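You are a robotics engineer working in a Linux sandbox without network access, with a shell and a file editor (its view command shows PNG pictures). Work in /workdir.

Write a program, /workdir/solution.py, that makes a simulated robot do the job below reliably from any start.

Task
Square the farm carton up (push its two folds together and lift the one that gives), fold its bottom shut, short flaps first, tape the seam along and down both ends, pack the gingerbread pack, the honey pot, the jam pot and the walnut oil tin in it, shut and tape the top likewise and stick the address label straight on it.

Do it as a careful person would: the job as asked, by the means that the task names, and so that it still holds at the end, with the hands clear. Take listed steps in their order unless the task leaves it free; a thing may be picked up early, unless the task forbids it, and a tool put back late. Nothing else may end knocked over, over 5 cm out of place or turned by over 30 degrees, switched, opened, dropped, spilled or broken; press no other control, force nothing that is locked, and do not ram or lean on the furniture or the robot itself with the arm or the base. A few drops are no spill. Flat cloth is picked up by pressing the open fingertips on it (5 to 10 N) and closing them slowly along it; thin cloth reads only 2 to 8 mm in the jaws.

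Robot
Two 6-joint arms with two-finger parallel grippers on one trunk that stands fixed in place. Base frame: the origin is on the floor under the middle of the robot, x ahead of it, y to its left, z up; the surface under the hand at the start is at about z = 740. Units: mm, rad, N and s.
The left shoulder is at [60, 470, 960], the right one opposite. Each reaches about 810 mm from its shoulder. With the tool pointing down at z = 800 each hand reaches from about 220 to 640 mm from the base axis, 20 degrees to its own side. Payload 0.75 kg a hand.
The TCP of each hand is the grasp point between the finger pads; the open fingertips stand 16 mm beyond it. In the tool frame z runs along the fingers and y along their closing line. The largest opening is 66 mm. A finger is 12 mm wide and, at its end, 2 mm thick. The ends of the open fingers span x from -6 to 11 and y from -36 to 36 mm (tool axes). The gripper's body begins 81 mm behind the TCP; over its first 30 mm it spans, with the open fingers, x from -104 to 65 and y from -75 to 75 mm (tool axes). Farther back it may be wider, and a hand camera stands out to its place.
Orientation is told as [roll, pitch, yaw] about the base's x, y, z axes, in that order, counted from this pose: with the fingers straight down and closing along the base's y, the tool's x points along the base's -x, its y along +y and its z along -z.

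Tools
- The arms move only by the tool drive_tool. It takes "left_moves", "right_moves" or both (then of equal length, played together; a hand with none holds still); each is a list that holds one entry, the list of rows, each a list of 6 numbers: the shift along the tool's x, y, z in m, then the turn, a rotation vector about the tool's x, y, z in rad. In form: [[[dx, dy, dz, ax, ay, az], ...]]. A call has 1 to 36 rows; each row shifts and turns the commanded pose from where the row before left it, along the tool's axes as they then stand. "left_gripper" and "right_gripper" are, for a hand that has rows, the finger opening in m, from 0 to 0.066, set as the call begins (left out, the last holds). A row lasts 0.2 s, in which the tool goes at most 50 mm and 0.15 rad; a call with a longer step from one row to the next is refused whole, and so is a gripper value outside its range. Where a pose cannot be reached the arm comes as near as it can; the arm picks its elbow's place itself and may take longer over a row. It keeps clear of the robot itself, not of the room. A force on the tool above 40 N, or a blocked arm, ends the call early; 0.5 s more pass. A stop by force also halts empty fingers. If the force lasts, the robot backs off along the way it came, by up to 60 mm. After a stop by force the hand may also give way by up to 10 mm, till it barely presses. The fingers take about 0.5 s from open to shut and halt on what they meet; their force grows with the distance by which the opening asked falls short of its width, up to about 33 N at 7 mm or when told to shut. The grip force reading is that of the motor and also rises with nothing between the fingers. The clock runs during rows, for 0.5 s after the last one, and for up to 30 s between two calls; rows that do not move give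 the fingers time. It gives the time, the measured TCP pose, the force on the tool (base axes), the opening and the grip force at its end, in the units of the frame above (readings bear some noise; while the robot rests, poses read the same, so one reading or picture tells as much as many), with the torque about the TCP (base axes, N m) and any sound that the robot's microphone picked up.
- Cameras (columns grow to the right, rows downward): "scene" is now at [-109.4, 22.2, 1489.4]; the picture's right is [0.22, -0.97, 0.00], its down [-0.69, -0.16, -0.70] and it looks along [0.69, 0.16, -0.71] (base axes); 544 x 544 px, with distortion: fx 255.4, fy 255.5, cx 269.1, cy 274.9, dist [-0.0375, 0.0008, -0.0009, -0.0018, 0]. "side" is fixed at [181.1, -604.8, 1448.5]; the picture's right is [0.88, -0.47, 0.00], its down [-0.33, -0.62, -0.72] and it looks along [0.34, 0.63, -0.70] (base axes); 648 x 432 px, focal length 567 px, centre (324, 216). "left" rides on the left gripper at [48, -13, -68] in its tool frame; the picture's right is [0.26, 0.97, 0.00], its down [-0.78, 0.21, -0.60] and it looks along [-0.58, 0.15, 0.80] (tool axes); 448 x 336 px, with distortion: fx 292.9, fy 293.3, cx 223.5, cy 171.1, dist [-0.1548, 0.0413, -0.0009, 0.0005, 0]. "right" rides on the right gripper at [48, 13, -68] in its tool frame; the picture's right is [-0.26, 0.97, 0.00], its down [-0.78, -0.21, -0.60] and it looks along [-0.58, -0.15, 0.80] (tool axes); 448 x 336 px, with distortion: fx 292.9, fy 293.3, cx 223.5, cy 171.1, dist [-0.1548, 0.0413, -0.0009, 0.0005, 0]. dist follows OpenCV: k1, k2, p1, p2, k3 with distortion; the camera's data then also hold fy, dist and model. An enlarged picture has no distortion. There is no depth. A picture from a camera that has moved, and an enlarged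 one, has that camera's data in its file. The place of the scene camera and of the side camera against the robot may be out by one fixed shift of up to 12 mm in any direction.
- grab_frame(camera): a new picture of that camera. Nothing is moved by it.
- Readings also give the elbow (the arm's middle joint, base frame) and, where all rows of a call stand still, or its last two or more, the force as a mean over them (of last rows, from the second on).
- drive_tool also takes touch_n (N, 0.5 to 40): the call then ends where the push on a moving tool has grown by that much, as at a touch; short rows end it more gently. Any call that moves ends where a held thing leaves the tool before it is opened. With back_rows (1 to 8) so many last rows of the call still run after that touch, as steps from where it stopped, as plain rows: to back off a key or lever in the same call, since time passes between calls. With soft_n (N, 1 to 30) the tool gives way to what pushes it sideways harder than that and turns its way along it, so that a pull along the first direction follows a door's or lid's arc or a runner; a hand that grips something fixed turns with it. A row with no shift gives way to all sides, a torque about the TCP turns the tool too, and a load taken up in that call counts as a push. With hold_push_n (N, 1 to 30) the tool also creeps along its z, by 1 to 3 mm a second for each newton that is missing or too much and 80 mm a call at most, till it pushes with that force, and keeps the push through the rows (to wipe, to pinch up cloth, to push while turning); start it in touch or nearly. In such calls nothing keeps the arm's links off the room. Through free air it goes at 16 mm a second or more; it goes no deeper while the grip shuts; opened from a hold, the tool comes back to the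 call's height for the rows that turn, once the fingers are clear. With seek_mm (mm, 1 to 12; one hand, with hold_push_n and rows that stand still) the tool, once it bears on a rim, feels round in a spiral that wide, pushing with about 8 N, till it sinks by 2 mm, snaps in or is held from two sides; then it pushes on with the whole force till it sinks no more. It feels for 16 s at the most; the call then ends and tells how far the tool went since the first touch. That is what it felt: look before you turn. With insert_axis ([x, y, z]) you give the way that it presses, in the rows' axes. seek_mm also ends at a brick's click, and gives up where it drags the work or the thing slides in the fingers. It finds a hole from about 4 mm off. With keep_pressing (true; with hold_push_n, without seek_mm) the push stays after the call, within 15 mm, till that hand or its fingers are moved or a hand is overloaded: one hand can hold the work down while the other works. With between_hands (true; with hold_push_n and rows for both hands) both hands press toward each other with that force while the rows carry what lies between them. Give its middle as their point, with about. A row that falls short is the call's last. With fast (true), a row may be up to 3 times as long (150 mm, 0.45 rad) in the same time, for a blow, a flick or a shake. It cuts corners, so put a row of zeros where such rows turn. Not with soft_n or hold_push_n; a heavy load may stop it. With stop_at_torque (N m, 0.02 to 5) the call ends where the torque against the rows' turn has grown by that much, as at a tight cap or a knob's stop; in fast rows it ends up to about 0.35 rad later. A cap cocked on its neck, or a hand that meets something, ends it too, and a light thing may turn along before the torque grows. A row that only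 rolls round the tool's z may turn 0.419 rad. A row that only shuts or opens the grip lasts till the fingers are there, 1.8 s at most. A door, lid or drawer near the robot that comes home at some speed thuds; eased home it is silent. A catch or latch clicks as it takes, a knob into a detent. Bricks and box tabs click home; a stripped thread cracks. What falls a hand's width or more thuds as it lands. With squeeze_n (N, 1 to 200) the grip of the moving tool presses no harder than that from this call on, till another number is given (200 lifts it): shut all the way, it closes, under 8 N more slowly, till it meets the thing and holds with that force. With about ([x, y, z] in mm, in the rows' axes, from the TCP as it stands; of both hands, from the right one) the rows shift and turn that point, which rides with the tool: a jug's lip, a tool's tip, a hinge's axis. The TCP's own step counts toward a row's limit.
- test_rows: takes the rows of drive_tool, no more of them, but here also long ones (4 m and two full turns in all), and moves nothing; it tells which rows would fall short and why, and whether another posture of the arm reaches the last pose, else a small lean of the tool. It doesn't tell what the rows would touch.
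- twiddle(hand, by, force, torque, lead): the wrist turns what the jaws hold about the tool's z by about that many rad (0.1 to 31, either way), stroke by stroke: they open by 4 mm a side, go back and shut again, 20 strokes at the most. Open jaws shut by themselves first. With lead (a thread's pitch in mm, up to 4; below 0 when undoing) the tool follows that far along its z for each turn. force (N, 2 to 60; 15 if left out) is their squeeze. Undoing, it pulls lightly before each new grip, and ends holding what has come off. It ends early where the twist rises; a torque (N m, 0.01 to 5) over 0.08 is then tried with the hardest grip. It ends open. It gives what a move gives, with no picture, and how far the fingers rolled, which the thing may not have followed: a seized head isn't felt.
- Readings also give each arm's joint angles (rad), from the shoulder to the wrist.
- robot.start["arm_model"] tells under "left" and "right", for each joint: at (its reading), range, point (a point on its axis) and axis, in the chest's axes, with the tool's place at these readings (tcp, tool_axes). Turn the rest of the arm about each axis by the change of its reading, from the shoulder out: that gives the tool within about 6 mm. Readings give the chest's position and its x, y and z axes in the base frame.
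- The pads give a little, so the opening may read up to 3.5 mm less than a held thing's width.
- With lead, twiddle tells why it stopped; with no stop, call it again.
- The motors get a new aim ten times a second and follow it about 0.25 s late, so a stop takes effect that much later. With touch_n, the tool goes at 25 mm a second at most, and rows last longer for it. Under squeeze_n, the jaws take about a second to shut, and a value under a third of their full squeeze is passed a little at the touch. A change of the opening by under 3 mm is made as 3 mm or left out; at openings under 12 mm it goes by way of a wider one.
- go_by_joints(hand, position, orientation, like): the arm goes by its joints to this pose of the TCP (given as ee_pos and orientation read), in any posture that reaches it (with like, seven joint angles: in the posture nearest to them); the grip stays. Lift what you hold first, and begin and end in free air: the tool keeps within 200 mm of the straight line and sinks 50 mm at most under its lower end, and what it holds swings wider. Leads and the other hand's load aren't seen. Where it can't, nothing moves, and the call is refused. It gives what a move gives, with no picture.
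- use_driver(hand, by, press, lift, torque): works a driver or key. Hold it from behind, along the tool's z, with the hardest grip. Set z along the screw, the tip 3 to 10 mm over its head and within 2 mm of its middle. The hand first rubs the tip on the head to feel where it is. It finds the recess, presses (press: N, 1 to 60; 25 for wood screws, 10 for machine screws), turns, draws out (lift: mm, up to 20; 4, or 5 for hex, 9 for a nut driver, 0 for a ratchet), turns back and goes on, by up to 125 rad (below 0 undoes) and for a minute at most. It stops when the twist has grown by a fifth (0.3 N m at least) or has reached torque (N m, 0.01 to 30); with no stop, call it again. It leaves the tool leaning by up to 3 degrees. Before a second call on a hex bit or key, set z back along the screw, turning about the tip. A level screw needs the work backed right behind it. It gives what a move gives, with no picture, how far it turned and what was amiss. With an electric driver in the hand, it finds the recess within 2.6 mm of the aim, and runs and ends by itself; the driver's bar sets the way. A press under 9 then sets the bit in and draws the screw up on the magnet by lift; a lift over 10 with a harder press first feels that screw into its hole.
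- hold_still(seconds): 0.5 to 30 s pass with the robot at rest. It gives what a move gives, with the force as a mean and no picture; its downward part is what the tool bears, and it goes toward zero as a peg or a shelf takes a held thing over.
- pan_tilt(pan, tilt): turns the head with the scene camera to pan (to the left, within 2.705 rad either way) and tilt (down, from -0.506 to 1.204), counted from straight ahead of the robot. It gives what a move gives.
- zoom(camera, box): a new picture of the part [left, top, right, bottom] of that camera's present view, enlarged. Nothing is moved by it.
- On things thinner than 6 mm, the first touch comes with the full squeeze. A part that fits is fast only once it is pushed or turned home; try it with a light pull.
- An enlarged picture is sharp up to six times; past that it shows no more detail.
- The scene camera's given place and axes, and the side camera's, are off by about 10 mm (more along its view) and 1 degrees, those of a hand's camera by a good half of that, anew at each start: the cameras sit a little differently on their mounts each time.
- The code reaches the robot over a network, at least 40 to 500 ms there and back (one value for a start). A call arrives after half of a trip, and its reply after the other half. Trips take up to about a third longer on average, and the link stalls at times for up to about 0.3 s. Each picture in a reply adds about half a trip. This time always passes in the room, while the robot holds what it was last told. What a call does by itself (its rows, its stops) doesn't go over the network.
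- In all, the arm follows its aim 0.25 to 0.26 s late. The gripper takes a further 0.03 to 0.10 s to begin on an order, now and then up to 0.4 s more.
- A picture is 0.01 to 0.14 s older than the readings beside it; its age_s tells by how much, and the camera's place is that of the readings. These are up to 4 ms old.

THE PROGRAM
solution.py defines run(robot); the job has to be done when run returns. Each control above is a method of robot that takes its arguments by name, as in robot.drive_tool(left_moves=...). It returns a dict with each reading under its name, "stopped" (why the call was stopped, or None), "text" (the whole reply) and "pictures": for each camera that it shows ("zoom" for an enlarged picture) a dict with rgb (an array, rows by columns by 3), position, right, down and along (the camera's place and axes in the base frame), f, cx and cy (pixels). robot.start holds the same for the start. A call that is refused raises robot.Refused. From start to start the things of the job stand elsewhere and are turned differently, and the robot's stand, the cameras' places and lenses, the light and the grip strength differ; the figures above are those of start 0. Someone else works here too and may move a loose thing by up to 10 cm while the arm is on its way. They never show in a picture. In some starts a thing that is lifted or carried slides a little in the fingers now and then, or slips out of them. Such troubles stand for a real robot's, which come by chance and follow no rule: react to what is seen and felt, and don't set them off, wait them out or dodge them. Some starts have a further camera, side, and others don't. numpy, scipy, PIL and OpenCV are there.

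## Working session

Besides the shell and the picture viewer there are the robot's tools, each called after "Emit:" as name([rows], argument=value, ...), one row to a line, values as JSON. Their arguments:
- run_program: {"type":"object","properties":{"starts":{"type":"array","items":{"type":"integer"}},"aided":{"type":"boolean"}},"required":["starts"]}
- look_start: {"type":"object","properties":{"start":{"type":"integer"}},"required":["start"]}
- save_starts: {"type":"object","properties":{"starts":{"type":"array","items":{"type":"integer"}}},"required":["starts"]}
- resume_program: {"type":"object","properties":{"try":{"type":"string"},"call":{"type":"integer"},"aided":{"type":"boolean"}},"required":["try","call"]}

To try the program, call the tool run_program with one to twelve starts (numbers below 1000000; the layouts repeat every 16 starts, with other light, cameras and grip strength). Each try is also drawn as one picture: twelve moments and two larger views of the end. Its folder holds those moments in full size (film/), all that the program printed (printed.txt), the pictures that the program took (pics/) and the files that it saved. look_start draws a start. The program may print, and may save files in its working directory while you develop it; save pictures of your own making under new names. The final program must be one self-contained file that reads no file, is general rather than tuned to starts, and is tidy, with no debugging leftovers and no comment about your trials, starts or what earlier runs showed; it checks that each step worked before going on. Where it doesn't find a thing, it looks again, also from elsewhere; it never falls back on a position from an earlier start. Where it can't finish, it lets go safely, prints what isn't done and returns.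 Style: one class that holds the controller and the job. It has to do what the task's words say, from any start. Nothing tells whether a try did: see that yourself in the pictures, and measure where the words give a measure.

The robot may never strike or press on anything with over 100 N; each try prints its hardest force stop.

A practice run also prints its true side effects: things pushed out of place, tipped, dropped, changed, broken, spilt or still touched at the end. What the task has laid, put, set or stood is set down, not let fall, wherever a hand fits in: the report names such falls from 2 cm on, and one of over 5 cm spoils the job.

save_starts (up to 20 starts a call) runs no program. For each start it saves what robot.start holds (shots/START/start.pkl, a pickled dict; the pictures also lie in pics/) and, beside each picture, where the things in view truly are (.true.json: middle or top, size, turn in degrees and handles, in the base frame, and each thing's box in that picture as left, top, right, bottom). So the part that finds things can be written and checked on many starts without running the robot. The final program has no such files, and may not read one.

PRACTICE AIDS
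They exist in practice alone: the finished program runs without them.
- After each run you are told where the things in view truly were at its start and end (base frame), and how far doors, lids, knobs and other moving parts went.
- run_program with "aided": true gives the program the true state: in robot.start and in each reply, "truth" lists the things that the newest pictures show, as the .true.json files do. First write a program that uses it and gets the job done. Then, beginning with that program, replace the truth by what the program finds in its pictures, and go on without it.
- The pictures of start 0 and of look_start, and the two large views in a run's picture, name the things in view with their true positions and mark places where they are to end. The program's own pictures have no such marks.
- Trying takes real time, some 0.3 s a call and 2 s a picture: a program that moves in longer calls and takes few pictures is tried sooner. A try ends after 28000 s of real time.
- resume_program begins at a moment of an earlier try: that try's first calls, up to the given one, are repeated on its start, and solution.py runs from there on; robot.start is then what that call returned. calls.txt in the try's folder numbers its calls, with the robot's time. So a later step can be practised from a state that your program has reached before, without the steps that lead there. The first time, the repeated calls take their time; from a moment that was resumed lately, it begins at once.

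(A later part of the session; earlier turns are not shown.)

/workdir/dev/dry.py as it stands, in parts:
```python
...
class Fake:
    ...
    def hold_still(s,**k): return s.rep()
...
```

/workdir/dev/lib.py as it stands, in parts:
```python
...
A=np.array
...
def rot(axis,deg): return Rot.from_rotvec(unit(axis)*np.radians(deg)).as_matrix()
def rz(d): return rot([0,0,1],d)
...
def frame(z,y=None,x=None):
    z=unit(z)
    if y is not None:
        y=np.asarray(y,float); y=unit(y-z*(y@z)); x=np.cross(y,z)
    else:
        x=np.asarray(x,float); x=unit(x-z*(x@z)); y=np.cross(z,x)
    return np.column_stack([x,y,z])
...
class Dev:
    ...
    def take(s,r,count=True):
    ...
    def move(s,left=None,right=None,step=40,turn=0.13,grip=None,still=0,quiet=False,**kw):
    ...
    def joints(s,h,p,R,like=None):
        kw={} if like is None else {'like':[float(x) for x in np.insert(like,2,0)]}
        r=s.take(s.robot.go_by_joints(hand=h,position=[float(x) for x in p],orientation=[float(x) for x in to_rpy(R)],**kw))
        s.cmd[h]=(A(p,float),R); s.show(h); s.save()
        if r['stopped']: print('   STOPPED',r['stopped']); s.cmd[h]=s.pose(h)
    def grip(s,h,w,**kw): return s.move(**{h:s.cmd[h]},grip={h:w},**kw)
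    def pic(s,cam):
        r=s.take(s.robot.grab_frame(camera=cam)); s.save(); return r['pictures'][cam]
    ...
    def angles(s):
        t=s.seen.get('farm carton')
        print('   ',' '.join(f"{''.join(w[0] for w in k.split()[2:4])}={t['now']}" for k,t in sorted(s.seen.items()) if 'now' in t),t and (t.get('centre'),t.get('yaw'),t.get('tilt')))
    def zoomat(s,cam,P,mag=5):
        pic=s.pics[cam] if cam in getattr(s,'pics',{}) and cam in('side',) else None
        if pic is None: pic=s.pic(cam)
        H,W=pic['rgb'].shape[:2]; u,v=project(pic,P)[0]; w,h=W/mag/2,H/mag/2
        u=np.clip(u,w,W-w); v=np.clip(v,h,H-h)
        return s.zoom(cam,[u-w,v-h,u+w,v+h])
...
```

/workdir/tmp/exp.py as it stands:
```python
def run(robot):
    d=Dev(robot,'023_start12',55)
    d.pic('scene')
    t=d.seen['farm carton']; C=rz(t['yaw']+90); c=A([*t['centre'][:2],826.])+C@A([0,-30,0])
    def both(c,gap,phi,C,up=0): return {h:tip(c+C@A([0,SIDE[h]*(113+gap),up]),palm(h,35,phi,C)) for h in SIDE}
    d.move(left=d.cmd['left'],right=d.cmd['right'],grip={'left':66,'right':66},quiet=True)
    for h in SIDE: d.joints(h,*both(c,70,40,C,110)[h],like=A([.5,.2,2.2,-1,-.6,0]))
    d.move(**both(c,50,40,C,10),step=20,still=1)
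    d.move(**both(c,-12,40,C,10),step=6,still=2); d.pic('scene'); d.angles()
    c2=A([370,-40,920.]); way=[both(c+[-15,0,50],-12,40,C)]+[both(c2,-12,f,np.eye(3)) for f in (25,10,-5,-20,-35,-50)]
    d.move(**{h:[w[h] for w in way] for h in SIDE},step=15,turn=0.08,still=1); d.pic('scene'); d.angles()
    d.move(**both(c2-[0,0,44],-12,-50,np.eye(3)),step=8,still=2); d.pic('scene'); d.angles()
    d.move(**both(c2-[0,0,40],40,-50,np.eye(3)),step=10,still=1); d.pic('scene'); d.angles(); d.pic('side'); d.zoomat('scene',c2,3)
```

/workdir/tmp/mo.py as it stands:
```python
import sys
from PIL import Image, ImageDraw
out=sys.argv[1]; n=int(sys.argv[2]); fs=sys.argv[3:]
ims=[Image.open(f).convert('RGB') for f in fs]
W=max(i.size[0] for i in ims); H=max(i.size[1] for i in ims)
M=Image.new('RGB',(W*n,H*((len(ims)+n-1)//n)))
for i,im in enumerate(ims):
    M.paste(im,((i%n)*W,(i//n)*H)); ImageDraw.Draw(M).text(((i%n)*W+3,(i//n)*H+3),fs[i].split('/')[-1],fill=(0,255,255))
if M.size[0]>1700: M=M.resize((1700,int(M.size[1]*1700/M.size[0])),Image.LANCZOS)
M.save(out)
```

Emit:
resume_program(try="023_start12", call=55, aided=true)

```text
start 12: the program ran to its end; ended at 109 s after 16 calls; force stops 0; side effects: none; picture: runs/024_start12/film.png
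truly, at the start (base frame, mm): farm carton middle [400.0, -40.0, 742.0], turned -90.0 degrees; gingerbread pack middle [360.0, 322.0, 761.0], turned -69.0 degrees; farm carton inside top [350.0, -40.0, 823.0], turned -90.0 degrees; honey pot middle [310.0, -380.0, 769.0], turned -90.0 degrees; jam pot middle [384.0, -382.0, 769.0], turned -62.0 degrees; walnut oil tin middle [252.0, 181.0, 774.0], turned 102.0 degrees; address label middle [498.0, 200.0, 815.0], turned -90.0 degrees; label feeder middle [531.0, 200.0, 777.0], turned -90.0 degrees; farm carton left wall middle [400.0, -10.0, 748.0], turned to 2.0 degrees (shut 90.0, open 0.0); farm carton left bottom flap middle [308.0, -10.0, 748.0], turned to 0.0 degrees (shut 90.0, open 0.0); farm carton left top flap middle [492.0, -10.0, 748.0], turned to 0.0 degrees (shut 90.0, open 0.0); farm carton front bottom flap middle [304.0, -40.0, 742.0], turned to 0.0 degrees (shut 90.0, open 0.0); farm carton front top flap middle [496.0, -40.0, 742.0], turned to 0.0 degrees (shut 90.0, open 0.0); farm carton back bottom flap middle [304.0, -200.0, 751.0], turned to 0.0 degrees (shut 90.0, open 0.0); farm carton back wall middle [400.0, -200.0, 751.0], turned to 178.0 degrees (shut 90.0, open 0.0); farm carton back top flap middle [496.0, -200.0, 751.0], turned to 0.0 degrees (shut 90.0, open 0.0)
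truly, at the end (base frame, mm): farm carton middle [388.0, 25.0, 742.0], turned -103.0 degrees; gingerbread pack middle [360.0, 322.0, 761.0], turned -69.0 degrees; honey pot middle [310.0, -380.0, 769.0], turned -90.0 degrees; jam pot middle [558.0, -398.0, 769.0], turned -63.0 degrees; walnut oil tin middle [252.0, 181.0, 774.0], turned 102.0 degrees; address label middle [498.0, 200.0, 815.0], turned -90.0 degrees; farm carton left wall middle [402.0, 90.0, 811.0], turned to 55.9 degrees (shut 90.0, open 0.0); farm carton left bottom flap middle [312.0, 110.0, 811.0], turned to 1.3 degrees (shut 90.0, open 0.0); farm carton right wall middle [354.0, -128.0, 809.0], turned to 55.9 degrees (shut 90.0, open 0.0); farm carton right top flap middle [445.0, -147.0, 809.0], turned to 0.5 degrees (shut 90.0, open 0.0); farm carton left top flap middle [493.0, 70.0, 811.0], turned to 0.0 degrees (shut 90.0, open 0.0); farm carton back wall middle [369.0, -62.0, 878.0], turned to 124.1 degrees (shut 90.0, open 0.0); farm carton back top flap middle [463.0, -83.0, 878.0], turned to 0.4 degrees (shut 90.0, open 0.0); farm carton right bottom flap middle [264.0, -107.0, 809.0], turned to 0.9 degrees (shut 90.0, open 0.0); farm carton front bottom flap middle [294.0, 46.0, 742.0], turned to 0.1 degrees (shut 90.0, open 0.0); farm carton back bottom flap middle [275.0, -41.0, 878.0], turned to 0.0 degrees (shut 90.0, open 0.0)
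truly, parts that move: farm carton left wall turns from 90 (shut) to 0 (open) degrees: 2 at the start, 2 to 135 on the way, 55.9 at the end; farm carton left bottom flap turns from 90 (shut) to 0 (open) degrees: 0 at the start, 0 to 1.4 on the way, 1.3 at the end; farm carton left top flap turns from 90 (shut) to 0 (open) degrees: 0 at the start, 0 to 0 on the way, 0 at the end; farm carton front bottom flap turns from 90 (shut) to 0 (open) degrees: 0 at the start, 0 to 0.2 on the way, 0.1 at the end; farm carton front top flap turns from 90 (shut) to 0 (open) degrees: 0 at the start, 0 to 0 on the way, 0 at the end; farm carton back bottom flap turns from 90 (shut) to 0 (open) degrees: 0 at the start, 0 to 0 on the way, 0 at the end; farm carton back wall turns from 90 (shut) to 0 (open) degrees: 178 at the start, 45 to 178 on the way, 124.1 at the end; farm carton back top flap turns from 90 (shut) to 0 (open) degrees: 0 at the start, 0 to 0.4 on the way, 0.4 at the end
#58 t88 l p(408,168,933) e(0,0,-10) er(1,1,0) F(4,-3,-1) w65.7
#59 t91 r p(395,-225,931) e(1,-1,-12) er(-1,1,0) F(7,4,-4) w65.9
#60 t93 l p(405,152,838) e(-3,4,-6) er(1,1,0) F(-5,4,5) w65.7
#60 t93 r p(392,-207,838) e(-3,-3,-5) er(-1,1,0) F(-4,-3,6) w65.9
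#61 t97 l p(404,92,837) e(-1,6,-6) er(1,1,0) F(-6,9,5) w65.7
#61 t97 r p(396,-147,838) e(-2,-5,-5) er(0,1,0) F(-4,-6,4) w65.9
    bb=0.0 bw=122.5 fb=0.2 lb=0.0 lt=0.0 lw=57.5 rb=1.3 rw=57.5 ([417.0, -17.0, 779.0], -87.0, 20)
#63 t103 l p(376,77,922) e(-1,3,-4) er(0,0,0) F(-5,4,5) w65.5
#63 t103 r p(374,-156,919) e(-3,-2,-7) er(-1,0,1) F(-9,-4,2) w65.9
    bb=0.0 bt=0.0 bw=137.4 fb=0.1 lb=1.4 lt=0.0 lw=42.6 rb=1.4 rw=42.6 ([387.0, 24.0, 779.0], -104.0, 20)
#65 t106 l p(378,76,885) e(1,2,3) er(0,0,0) F(0,3,9) w65.0
#65 t106 r p(376,-158,878) e(-1,-4,-4) er(0,0,1) F(-1,-4,3) w65.9
    bb=0.0 bt=0.3 bw=150.9 fb=0.1 lb=1.3 lt=0.0 lw=29.1 rb=1.1 rw=29.1 ([390.0, 35.0, 782.0], -103.0, 21)
#67 t108 l p(374,126,867) e(-3,0,-19) er(1,2,0) F(8,-5,-6) w65.7
#67 t108 r p(374,-205,870) e(-3,1,-16) er(-1,2,0) F(8,3,-6) w65.9
    bb=0.0 bt=0.4 bw=124.1 fb=0.1 lb=1.3 lt=0.0 lw=55.9 rb=0.9 rw=55.9 ([388.0, 25.0, 742.0], -103.0, 0)
```

```bash
cd /workdir; D=$(ls -d runs/*|tail -1); python3 tmp/mo.py tmp/m.png 3 $(ls $D/pics/*scene.png | tail -5 | head -4) $D/pics/*zoom.png $(ls $D/pics/*side.png|tail -1)
```

```text
(no output)
```

View /workdir/tmp/m.png

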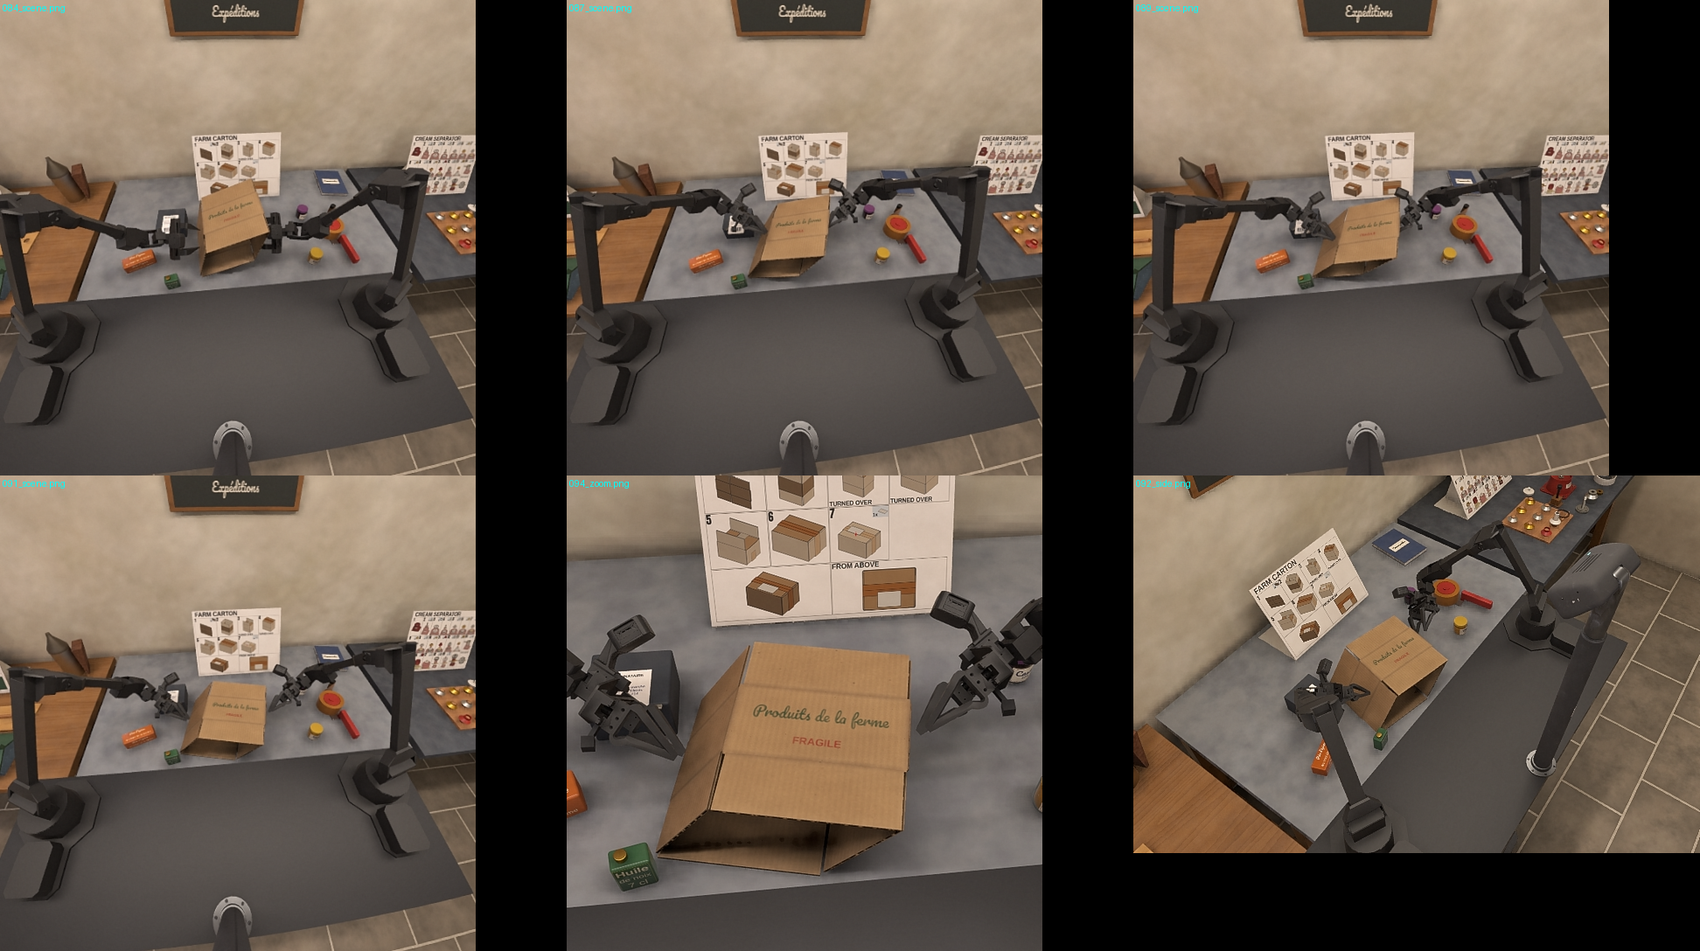

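```bash
cd /workdir
dev/mk 12 <<'E'
def run(robot):
    d=Dev(robot,'023_start12',55)
    d.pic('scene')
    t=d.seen['farm carton']; th=np.radians(d.seen['farm carton left wall']['now']); hh=3+160*np.sin(th)+2
    C0=rz(t['yaw']+90); P0=A([*t['centre'][:2],740.])+C0@A([135,-160*np.cos(th),0])
    def hold(P,C,tau,b,back=0,bt=None):
        H=P+C@rot([0,1,0],tau)@A([-191,0,hh]); F=C@rot([0,1,0],tau+b); G=C@rot([0,1,0],tau+(b if bt is None else bt))
        R=G@frame([np.cos(.6),np.sin(.6),0],y=[0,0,-1])
        return H-F[:,0]*68-R[:,2]*back,R
    d.grip('right',66,quiet=True)
    d.joints('right',*hold(P0,C0,0,0,60,25))
    d.move(right=hold(P0,C0,0,0,0,25),step=15,still=1)
    d.move(right=hold(P0,C0,0,12,0,25),grip={'right':0},step=4,still=3); d.pic('scene'); d.angles()
    way=[hold(A([x,P0[1]+(-60-P0[1])*min(1,tau/45),740.]),C0,tau,25) for tau,x in ((5,530),(20,480),(35,380),(45,310))]
    d.move(right=way,step=15,turn=0.08,still=1); d.pic('scene'); d.angles()
    P=A([310,-60,737.])
    d.move(right=[hold(P,C0,tau,b) for tau,b in ((55,25),(65,20),(75,10),(85,3),(90,0))],step=12,turn=0.08,still=1); d.pic('scene'); d.angles()
    d.grip('right',40,still=2); d.move(right=hold(P,C0,90,0,90)); d.pic('scene'); d.angles(); d.pic('side'); d.zoomat('scene',[380,-60,900],3)
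E
```

```text
dry ok {'left': array([ 0.56,  0.17,  2.06,  0.81,  0.74, -0.  ]), 'right': array([ 0.76,  0.  ,  1.65,  0.48,  1.1 , -0.95])}DRY call 64 right row 1 unreachable (169,-60,951) last q [ 1.43 -0.04  2.18  2.6  -0.4  -2.96] alts [array([ 1.374, -0.047,  2.156, -0.348,  0.401, -0.014])]
DRY call 64 right joint jump 2.95 [ 0.85  0.16  1.7   0.51  0.87 -0.97]
```

```bash
cd /workdir; sed -i "s/d.joints('right',\*hold(P0,C0,0,0,60,25))/d.joints('right',*hold(P0,C0,0,0,60,25),like=A([1.3,0,2.1,-.3,.4,0]))/" tmp/exp.py; cp tmp/exp.py tmp/e2.py; dev/mk 12 < tmp/e2.py
```

```text
dry ok {'left': array([ 0.56,  0.17,  2.06,  0.81,  0.74, -0.  ]), 'right': array([ 0.76,  0.  ,  1.65,  0.48,  1.1 , -0.95])}DRY call 64 right row 1 unreachable (169,-60,951) last q [ 1.43 -0.04  2.18  2.6  -0.4  -2.96] alts [array([ 1.374, -0.047,  2.156, -0.348,  0.401, -0.014])]
DRY call 64 right joint jump 2.95 [ 0.85  0.16  1.7   0.51  0.87 -0.97]
```

Emit:
resume_program(try="023_start12", call=55, aided=true)

```text
start 12: the program ran to its end; ended at 106 s after 16 calls; force stops 0; side effects: none; picture: runs/025_start12/film.png
truly, at the start (base frame, mm): farm carton middle [400.0, -40.0, 742.0], turned -90.0 degrees; gingerbread pack middle [360.0, 322.0, 761.0], turned -69.0 degrees; farm carton inside top [350.0, -40.0, 823.0], turned -90.0 degrees; honey pot middle [310.0, -380.0, 769.0], turned -90.0 degrees; jam pot middle [384.0, -382.0, 769.0], turned -62.0 degrees; walnut oil tin middle [252.0, 181.0, 774.0], turned 102.0 degrees; address label middle [498.0, 200.0, 815.0], turned -90.0 degrees; label feeder middle [531.0, 200.0, 777.0], turned -90.0 degrees; farm carton left wall middle [400.0, -10.0, 748.0], turned to 2.0 degrees (shut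 90.0, open 0.0); farm carton left bottom flap middle [308.0, -10.0, 748.0], turned to 0.0 degrees (shut 90.0, open 0.0); farm carton left top flap middle [492.0, -10.0, 748.0], turned to 0.0 degrees (shut 90.0, open 0.0); farm carton front bottom flap middle [304.0, -40.0, 742.0], turned to 0.0 degrees (shut 90.0, open 0.0); farm carton front top flap middle [496.0, -40.0, 742.0], turned to 0.0 degrees (shut 90.0, open 0.0); farm carton back bottom flap middle [304.0, -200.0, 751.0], turned to 0.0 degrees (shut 90.0, open 0.0); farm carton back wall middle [400.0, -200.0, 751.0], turned to 178.0 degrees (shut 90.0, open 0.0); farm carton back top flap middle [496.0, -200.0, 751.0], turned to 0.0 degrees (shut 90.0, open 0.0)
truly, at the end (base frame, mm): farm carton middle [551.0, 21.0, 742.0], turned -86.0 degrees; gingerbread pack middle [360.0, 322.0, 761.0], turned -69.0 degrees; farm carton inside top [501.0, 17.0, 823.0], turned -86.0 degrees; honey pot middle [310.0, -380.0, 769.0], turned -90.0 degrees; jam pot middle [558.0, -398.0, 769.0], turned -63.0 degrees; walnut oil tin middle [252.0, 181.0, 774.0], turned 102.0 degrees; address label middle [498.0, 200.0, 815.0], turned -90.0 degrees; farm carton left bottom flap middle [450.0, 127.0, 824.0], turned to 0.1 degrees (shut 90.0, open 0.0); farm carton back bottom flap middle [465.0, 18.0, 933.0], turned to -43.1 degrees (shut 90.0, open 0.0); farm carton left wall middle [542.0, 134.0, 824.0], turned to 91.2 degrees (shut 90.0, open 0.0); farm carton back wall middle [550.0, 24.0, 905.0], turned to 88.8 degrees (shut 90.0, open 0.0); farm carton right bottom flap middle [467.0, -96.0, 824.0], turned to 0.4 degrees (shut 90.0, open 0.0); label feeder middle [531.0, 200.0, 777.0], turned -90.0 degrees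; farm carton right wall middle [559.0, -89.0, 824.0], turned to 91.2 degrees (shut 90.0, open 0.0); farm carton front bottom flap middle [455.0, 14.0, 743.0], turned to 1.1 degrees (shut 90.0, open 0.0); farm carton back top flap middle [646.0, 32.0, 905.0], turned to 0.0 degrees (shut 90.0, open 0.0)
truly, parts that move: farm carton left wall turns from 90 (shut) to 0 (open) degrees: 2 at the start, 2 to 91.8 on the way, 91.2 at the end; farm carton left bottom flap turns from 90 (shut) to 0 (open) degrees: 0 at the start, 0 to 0.1 on the way, 0.1 at the end; farm carton left top flap turns from 90 (shut) to 0 (open) degrees: 0 at the start, -0.2 to 0 on the way, -0.2 at the end; farm carton front bottom flap turns from 90 (shut) to 0 (open) degrees: 0 at the start, 0 to 1.4 on the way, 1.1 at the end; farm carton front top flap turns from 90 (shut) to 0 (open) degrees: 0 at the start, 0 to 5.4 on the way, 5.4 at the end; farm carton back bottom flap turns from 90 (shut) to 0 (open) degrees: 0 at the start, -89.1 to 3.9 on the way, -43.1 at the end; farm carton back wall turns from 90 (shut) to 0 (open) degrees: 178 at the start, 88.2 to 178 on the way, 88.8 at the end; farm carton back top flap turns from 90 (shut) to 0 (open) degrees: 0 at the start, 0 to 0 on the way, 0 at the end
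#58 t89 r p(238,-87,914) e(2,-1,-1) er(0,0,-1) F(0,2,4) w65.7
#59 t91 r p(280,-57,889) e(-1,-4,-4) er(-1,0,0) F(-3,-6,4) w65.7
#60 t93 r p(281,-54,903) e(-2,0,-5) er(-2,-1,1) F(-2,0,1) w10.4
    bb=3.9 bw=95.8 fb=1.4 lb=0.0 lt=0.0 lw=84.2 rb=0.4 rw=84.2 ([436.0, 33.0, 742.0], -101.0, 0)
#62 t97 r p(261,-58,1031) e(1,0,-17) er(-2,0,0) F(0,0,-4) w6.3
    bb=-38.3 bw=114.6 fb=1.3 ft=5.4 lb=0.0 lt=-0.2 lw=65.4 rb=0.4 rw=65.4 ([349.0, 60.0, 785.0], -104.0, 18)
#64 t102 r p(459,-63,995) e(-4,2,-1) er(0,0,1) F(-11,-6,1) w2.5
    bb=-89.1 bt=0.0 bw=88.2 fb=1.3 lb=0.1 lw=91.8 rb=0.4 rw=91.8 ([515.0, 21.0, 743.0], -94.0, 2)
#66 t104 r p(461,-65,990) e(-2,1,-6) er(-1,0,0) F(-6,-4,-1) w39.5
#67 t105 r p(464,-113,1041) e(3,3,-29) er(-2,2,0) F(1,0,-4) w39.5
    bb=-43.1 bt=0.0 bw=88.8 fb=1.1 lb=0.1 lw=91.2 rb=0.4 rw=91.2 ([551.0, 21.0, 742.0], -86.0, 0)
```

```bash
cd /workdir; D=$(ls -d runs/*|tail -1); python3 tmp/mo.py tmp/m.png 3 $(ls $D/pics/*scene.png | tail -5 | head -4) $D/pics/*zoom.png $(ls $D/pics/*side.png|tail -1)
```

```text
(no output)
```

View /workdir/tmp/m.png

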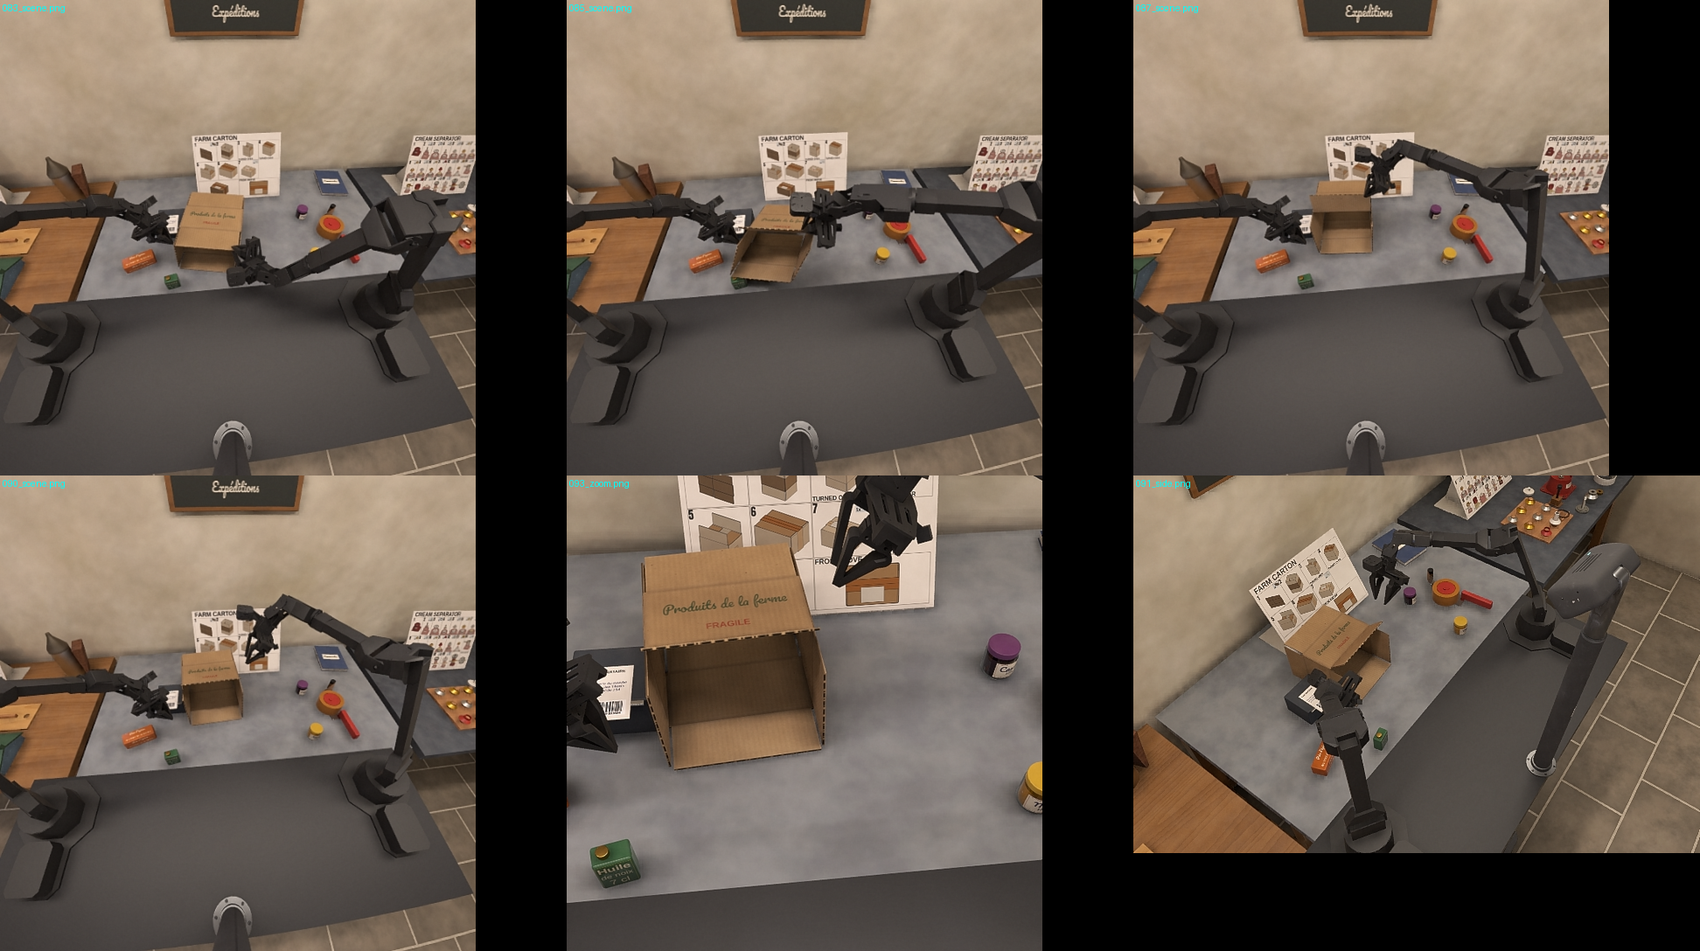

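```bash
cd /workdir; dev/mk 12 <<'E'
def run(robot):
    d=Dev(robot,'022_start12',42)
    d.pic('scene'); d.angles()
    p,R=d.cmd['right']; q,Q=d.cmd['left']
    d.move(left=q+[0,2,-38],right=p+[0,22,0],step=5,still=1); d.pic('scene'); d.angles()
    for k in (8,16,30,60):
        d.move(right=p+[0,22-k*.5,k],step=5,still=1); d.pic('scene'); d.angles()
    d.move(left=q+[0,40,0],step=8,still=1); d.pic('scene'); d.angles()
    d.take(robot.hold_still(seconds=30)); d.pic('scene'); d.angles()
E
```

```text
dry ok {'left': array([ 0.55,  0.56,  1.92,  1.3 ,  0.64, -0.52]), 'right': array([0.57, 0.19, 1.67, 0.42, 1.07, 0.4 ])}
```

Emit:
resume_program(try="022_start12", call=42, aided=true)

```text
start 12: the program ran to its end; ended at 106 s after 15 calls; force stops 0; side effects: none; picture: runs/026_start12/film.png
truly, at the start (base frame, mm): farm carton middle [400.0, -40.0, 742.0], turned -90.0 degrees; gingerbread pack middle [360.0, 322.0, 761.0], turned -69.0 degrees; farm carton inside top [350.0, -40.0, 823.0], turned -90.0 degrees; honey pot middle [310.0, -380.0, 769.0], turned -90.0 degrees; jam pot middle [384.0, -382.0, 769.0], turned -62.0 degrees; walnut oil tin middle [252.0, 181.0, 774.0], turned 102.0 degrees; address label middle [498.0, 200.0, 815.0], turned -90.0 degrees; label feeder middle [531.0, 200.0, 777.0], turned -90.0 degrees; farm carton left wall middle [400.0, -10.0, 748.0], turned to 2.0 degrees (shut 90.0, open 0.0); farm carton left bottom flap middle [308.0, -10.0, 748.0], turned to 0.0 degrees (shut 90.0, open 0.0); farm carton left top flap middle [492.0, -10.0, 748.0], turned to 0.0 degrees (shut 90.0, open 0.0); farm carton front bottom flap middle [304.0, -40.0, 742.0], turned to 0.0 degrees (shut 90.0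, open 0.0); farm carton front top flap middle [496.0, -40.0, 742.0], turned to 0.0 degrees (shut 90.0, open 0.0); farm carton back bottom flap middle [304.0, -200.0, 751.0], turned to 0.0 degrees (shut 90.0, open 0.0); farm carton back wall middle [400.0, -200.0, 751.0], turned to 178.0 degrees (shut 90.0, open 0.0); farm carton back top flap middle [496.0, -200.0, 751.0], turned to 0.0 degrees (shut 90.0, open 0.0)
truly, at the end (base frame, mm): farm carton middle [409.0, -48.0, 742.0], turned -90.0 degrees; gingerbread pack middle [360.0, 322.0, 761.0], turned -69.0 degrees; honey pot middle [310.0, -380.0, 769.0], turned -90.0 degrees; jam pot middle [558.0, -398.0, 769.0], turned -63.0 degrees; walnut oil tin middle [252.0, 181.0, 774.0], turned 102.0 degrees; address label middle [498.0, 200.0, 815.0], turned -90.0 degrees; farm carton left wall middle [410.0, 47.0, 822.0], turned to 78.0 degrees (shut 90.0, open 0.0); farm carton back wall middle [409.0, -82.0, 902.0], turned to 102.0 degrees (shut 90.0, open 0.0); farm carton left bottom flap middle [317.0, 47.0, 822.0], turned to 0.0 degrees (shut 90.0, open 0.0); farm carton left top flap middle [502.0, 46.0, 822.0], turned to 0.0 degrees (shut 90.0, open 0.0); farm carton back bottom flap middle [313.0, -81.0, 902.0], turned to 0.0 degrees (shut 90.0, open 0.0); farm carton right wall middle [409.0, -177.0, 822.0], turned to 78.0 degrees (shut 90.0, open 0.0); farm carton back top flap middle [506.0, -82.0, 902.0], turned to 0.0 degrees (shut 90.0, open 0.0); label feeder middle [531.0, 200.0, 777.0], turned -90.0 degrees; farm carton right bottom flap middle [317.0, -176.0, 821.0], turned to 0.1 degrees (shut 90.0, open 0.0); farm carton front bottom flap middle [313.0, -48.0, 742.0], turned to 0.2 degrees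 (shut 90.0, open 0.0)
truly, parts that move: farm carton left wall turns from 90 (shut) to 0 (open) degrees: 2 at the start, 2 to 130.9 on the way, 78 at the end; farm carton left bottom flap turns from 90 (shut) to 0 (open) degrees: 0 at the start, 0 to 0 on the way, 0 at the end; farm carton left top flap turns from 90 (shut) to 0 (open) degrees: 0 at the start, 0 to 0 on the way, 0 at the end; farm carton front bottom flap turns from 90 (shut) to 0 (open) degrees: 0 at the start, 0 to 0.2 on the way, 0.2 at the end; farm carton front top flap turns from 90 (shut) to 0 (open) degrees: 0 at the start, 0 to 0 on the way, 0 at the end; farm carton back bottom flap turns from 90 (shut) to 0 (open) degrees: 0 at the start, 0 to 0 on the way, 0 at the end; farm carton back wall turns from 90 (shut) to 0 (open) degrees: 178 at the start, 49.1 to 178 on the way, 102 at the end; farm carton back top flap turns from 90 (shut) to 0 (open) degrees: 0 at the start, 0 to 0 on the way, 0 at the end
    bb=0.0 bt=0.0 bw=81.6 fb=0.2 lb=0.0 lt=0.0 lw=98.4 rb=0.1 rw=98.4 ([410.0, -34.0, 767.0], -89.0, 13)
#44 t64 l p(400,92,765) e(0,2,4) er(0,0,0) F(-6,9,4) w0.0
#44 t64 r p(401,-143,919) e(1,-3,2) er(0,0,0) F(-7,-8,0) w0.0
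    bb=0.0 bt=0.0 bw=77.8 fb=0.2 lb=0.0 lt=0.0 lw=102.2 rb=0.1 rw=102.2 ([411.0, -50.0, 749.0], -89.0, 4)
#46 t66 r p(399,-143,919) e(-1,0,-5) er(0,1,0) F(-4,-4,-3) w0.0
    bb=0.0 bt=0.0 bw=78.5 fb=0.2 lb=0.0 lt=0.0 lw=101.5 rb=0.1 rw=101.5 ([411.0, -50.0, 748.0], -90.0, 3)
#48 t68 r p(398,-147,920) e(-2,0,-13) er(-1,2,0) F(-1,1,-5) w0.0
    bb=0.0 bt=0.0 bw=83.5 fb=0.2 lb=0.0 lt=0.0 lw=96.5 rb=0.1 rw=96.5 ([409.0, -49.0, 742.0], -90.0, 0)
#50 t70 r p(398,-153,933) e(-2,1,-14) er(-1,2,0) F(1,1,-6) w0.0
    bb=0.0 bt=0.0 bw=102.0 fb=0.2 lb=0.0 lt=0.0 lw=78.0 rb=0.1 rw=78.0 ([409.0, -48.0, 742.0], -90.0, 0)
#52 t72 r p(398,-168,964) e(-2,2,-13) er(-1,2,0) F(-1,0,-6) w0.0
    bb=0.0 bt=0.0 bw=102.0 fb=0.2 lb=0.0 lt=0.0 lw=78.0 rb=0.1 rw=78.0 ([409.0, -48.0, 742.0], -90.0, 0)
#54 t75 l p(398,127,790) e(-1,-2,-9) er(0,1,0) F(7,-6,-7) w0.0
    bb=0.0 bt=0.0 bw=102.0 fb=0.2 lb=0.0 lt=0.0 lw=78.0 rb=0.1 rw=78.0 ([409.0, -48.0, 742.0], -90.0, 0)
    bb=0.0 bt=0.0 bw=102.0 fb=0.2 lb=0.0 lt=0.0 lw=78.0 rb=0.1 rw=78.0 ([409.0, -48.0, 742.0], -90.0, 0)
```

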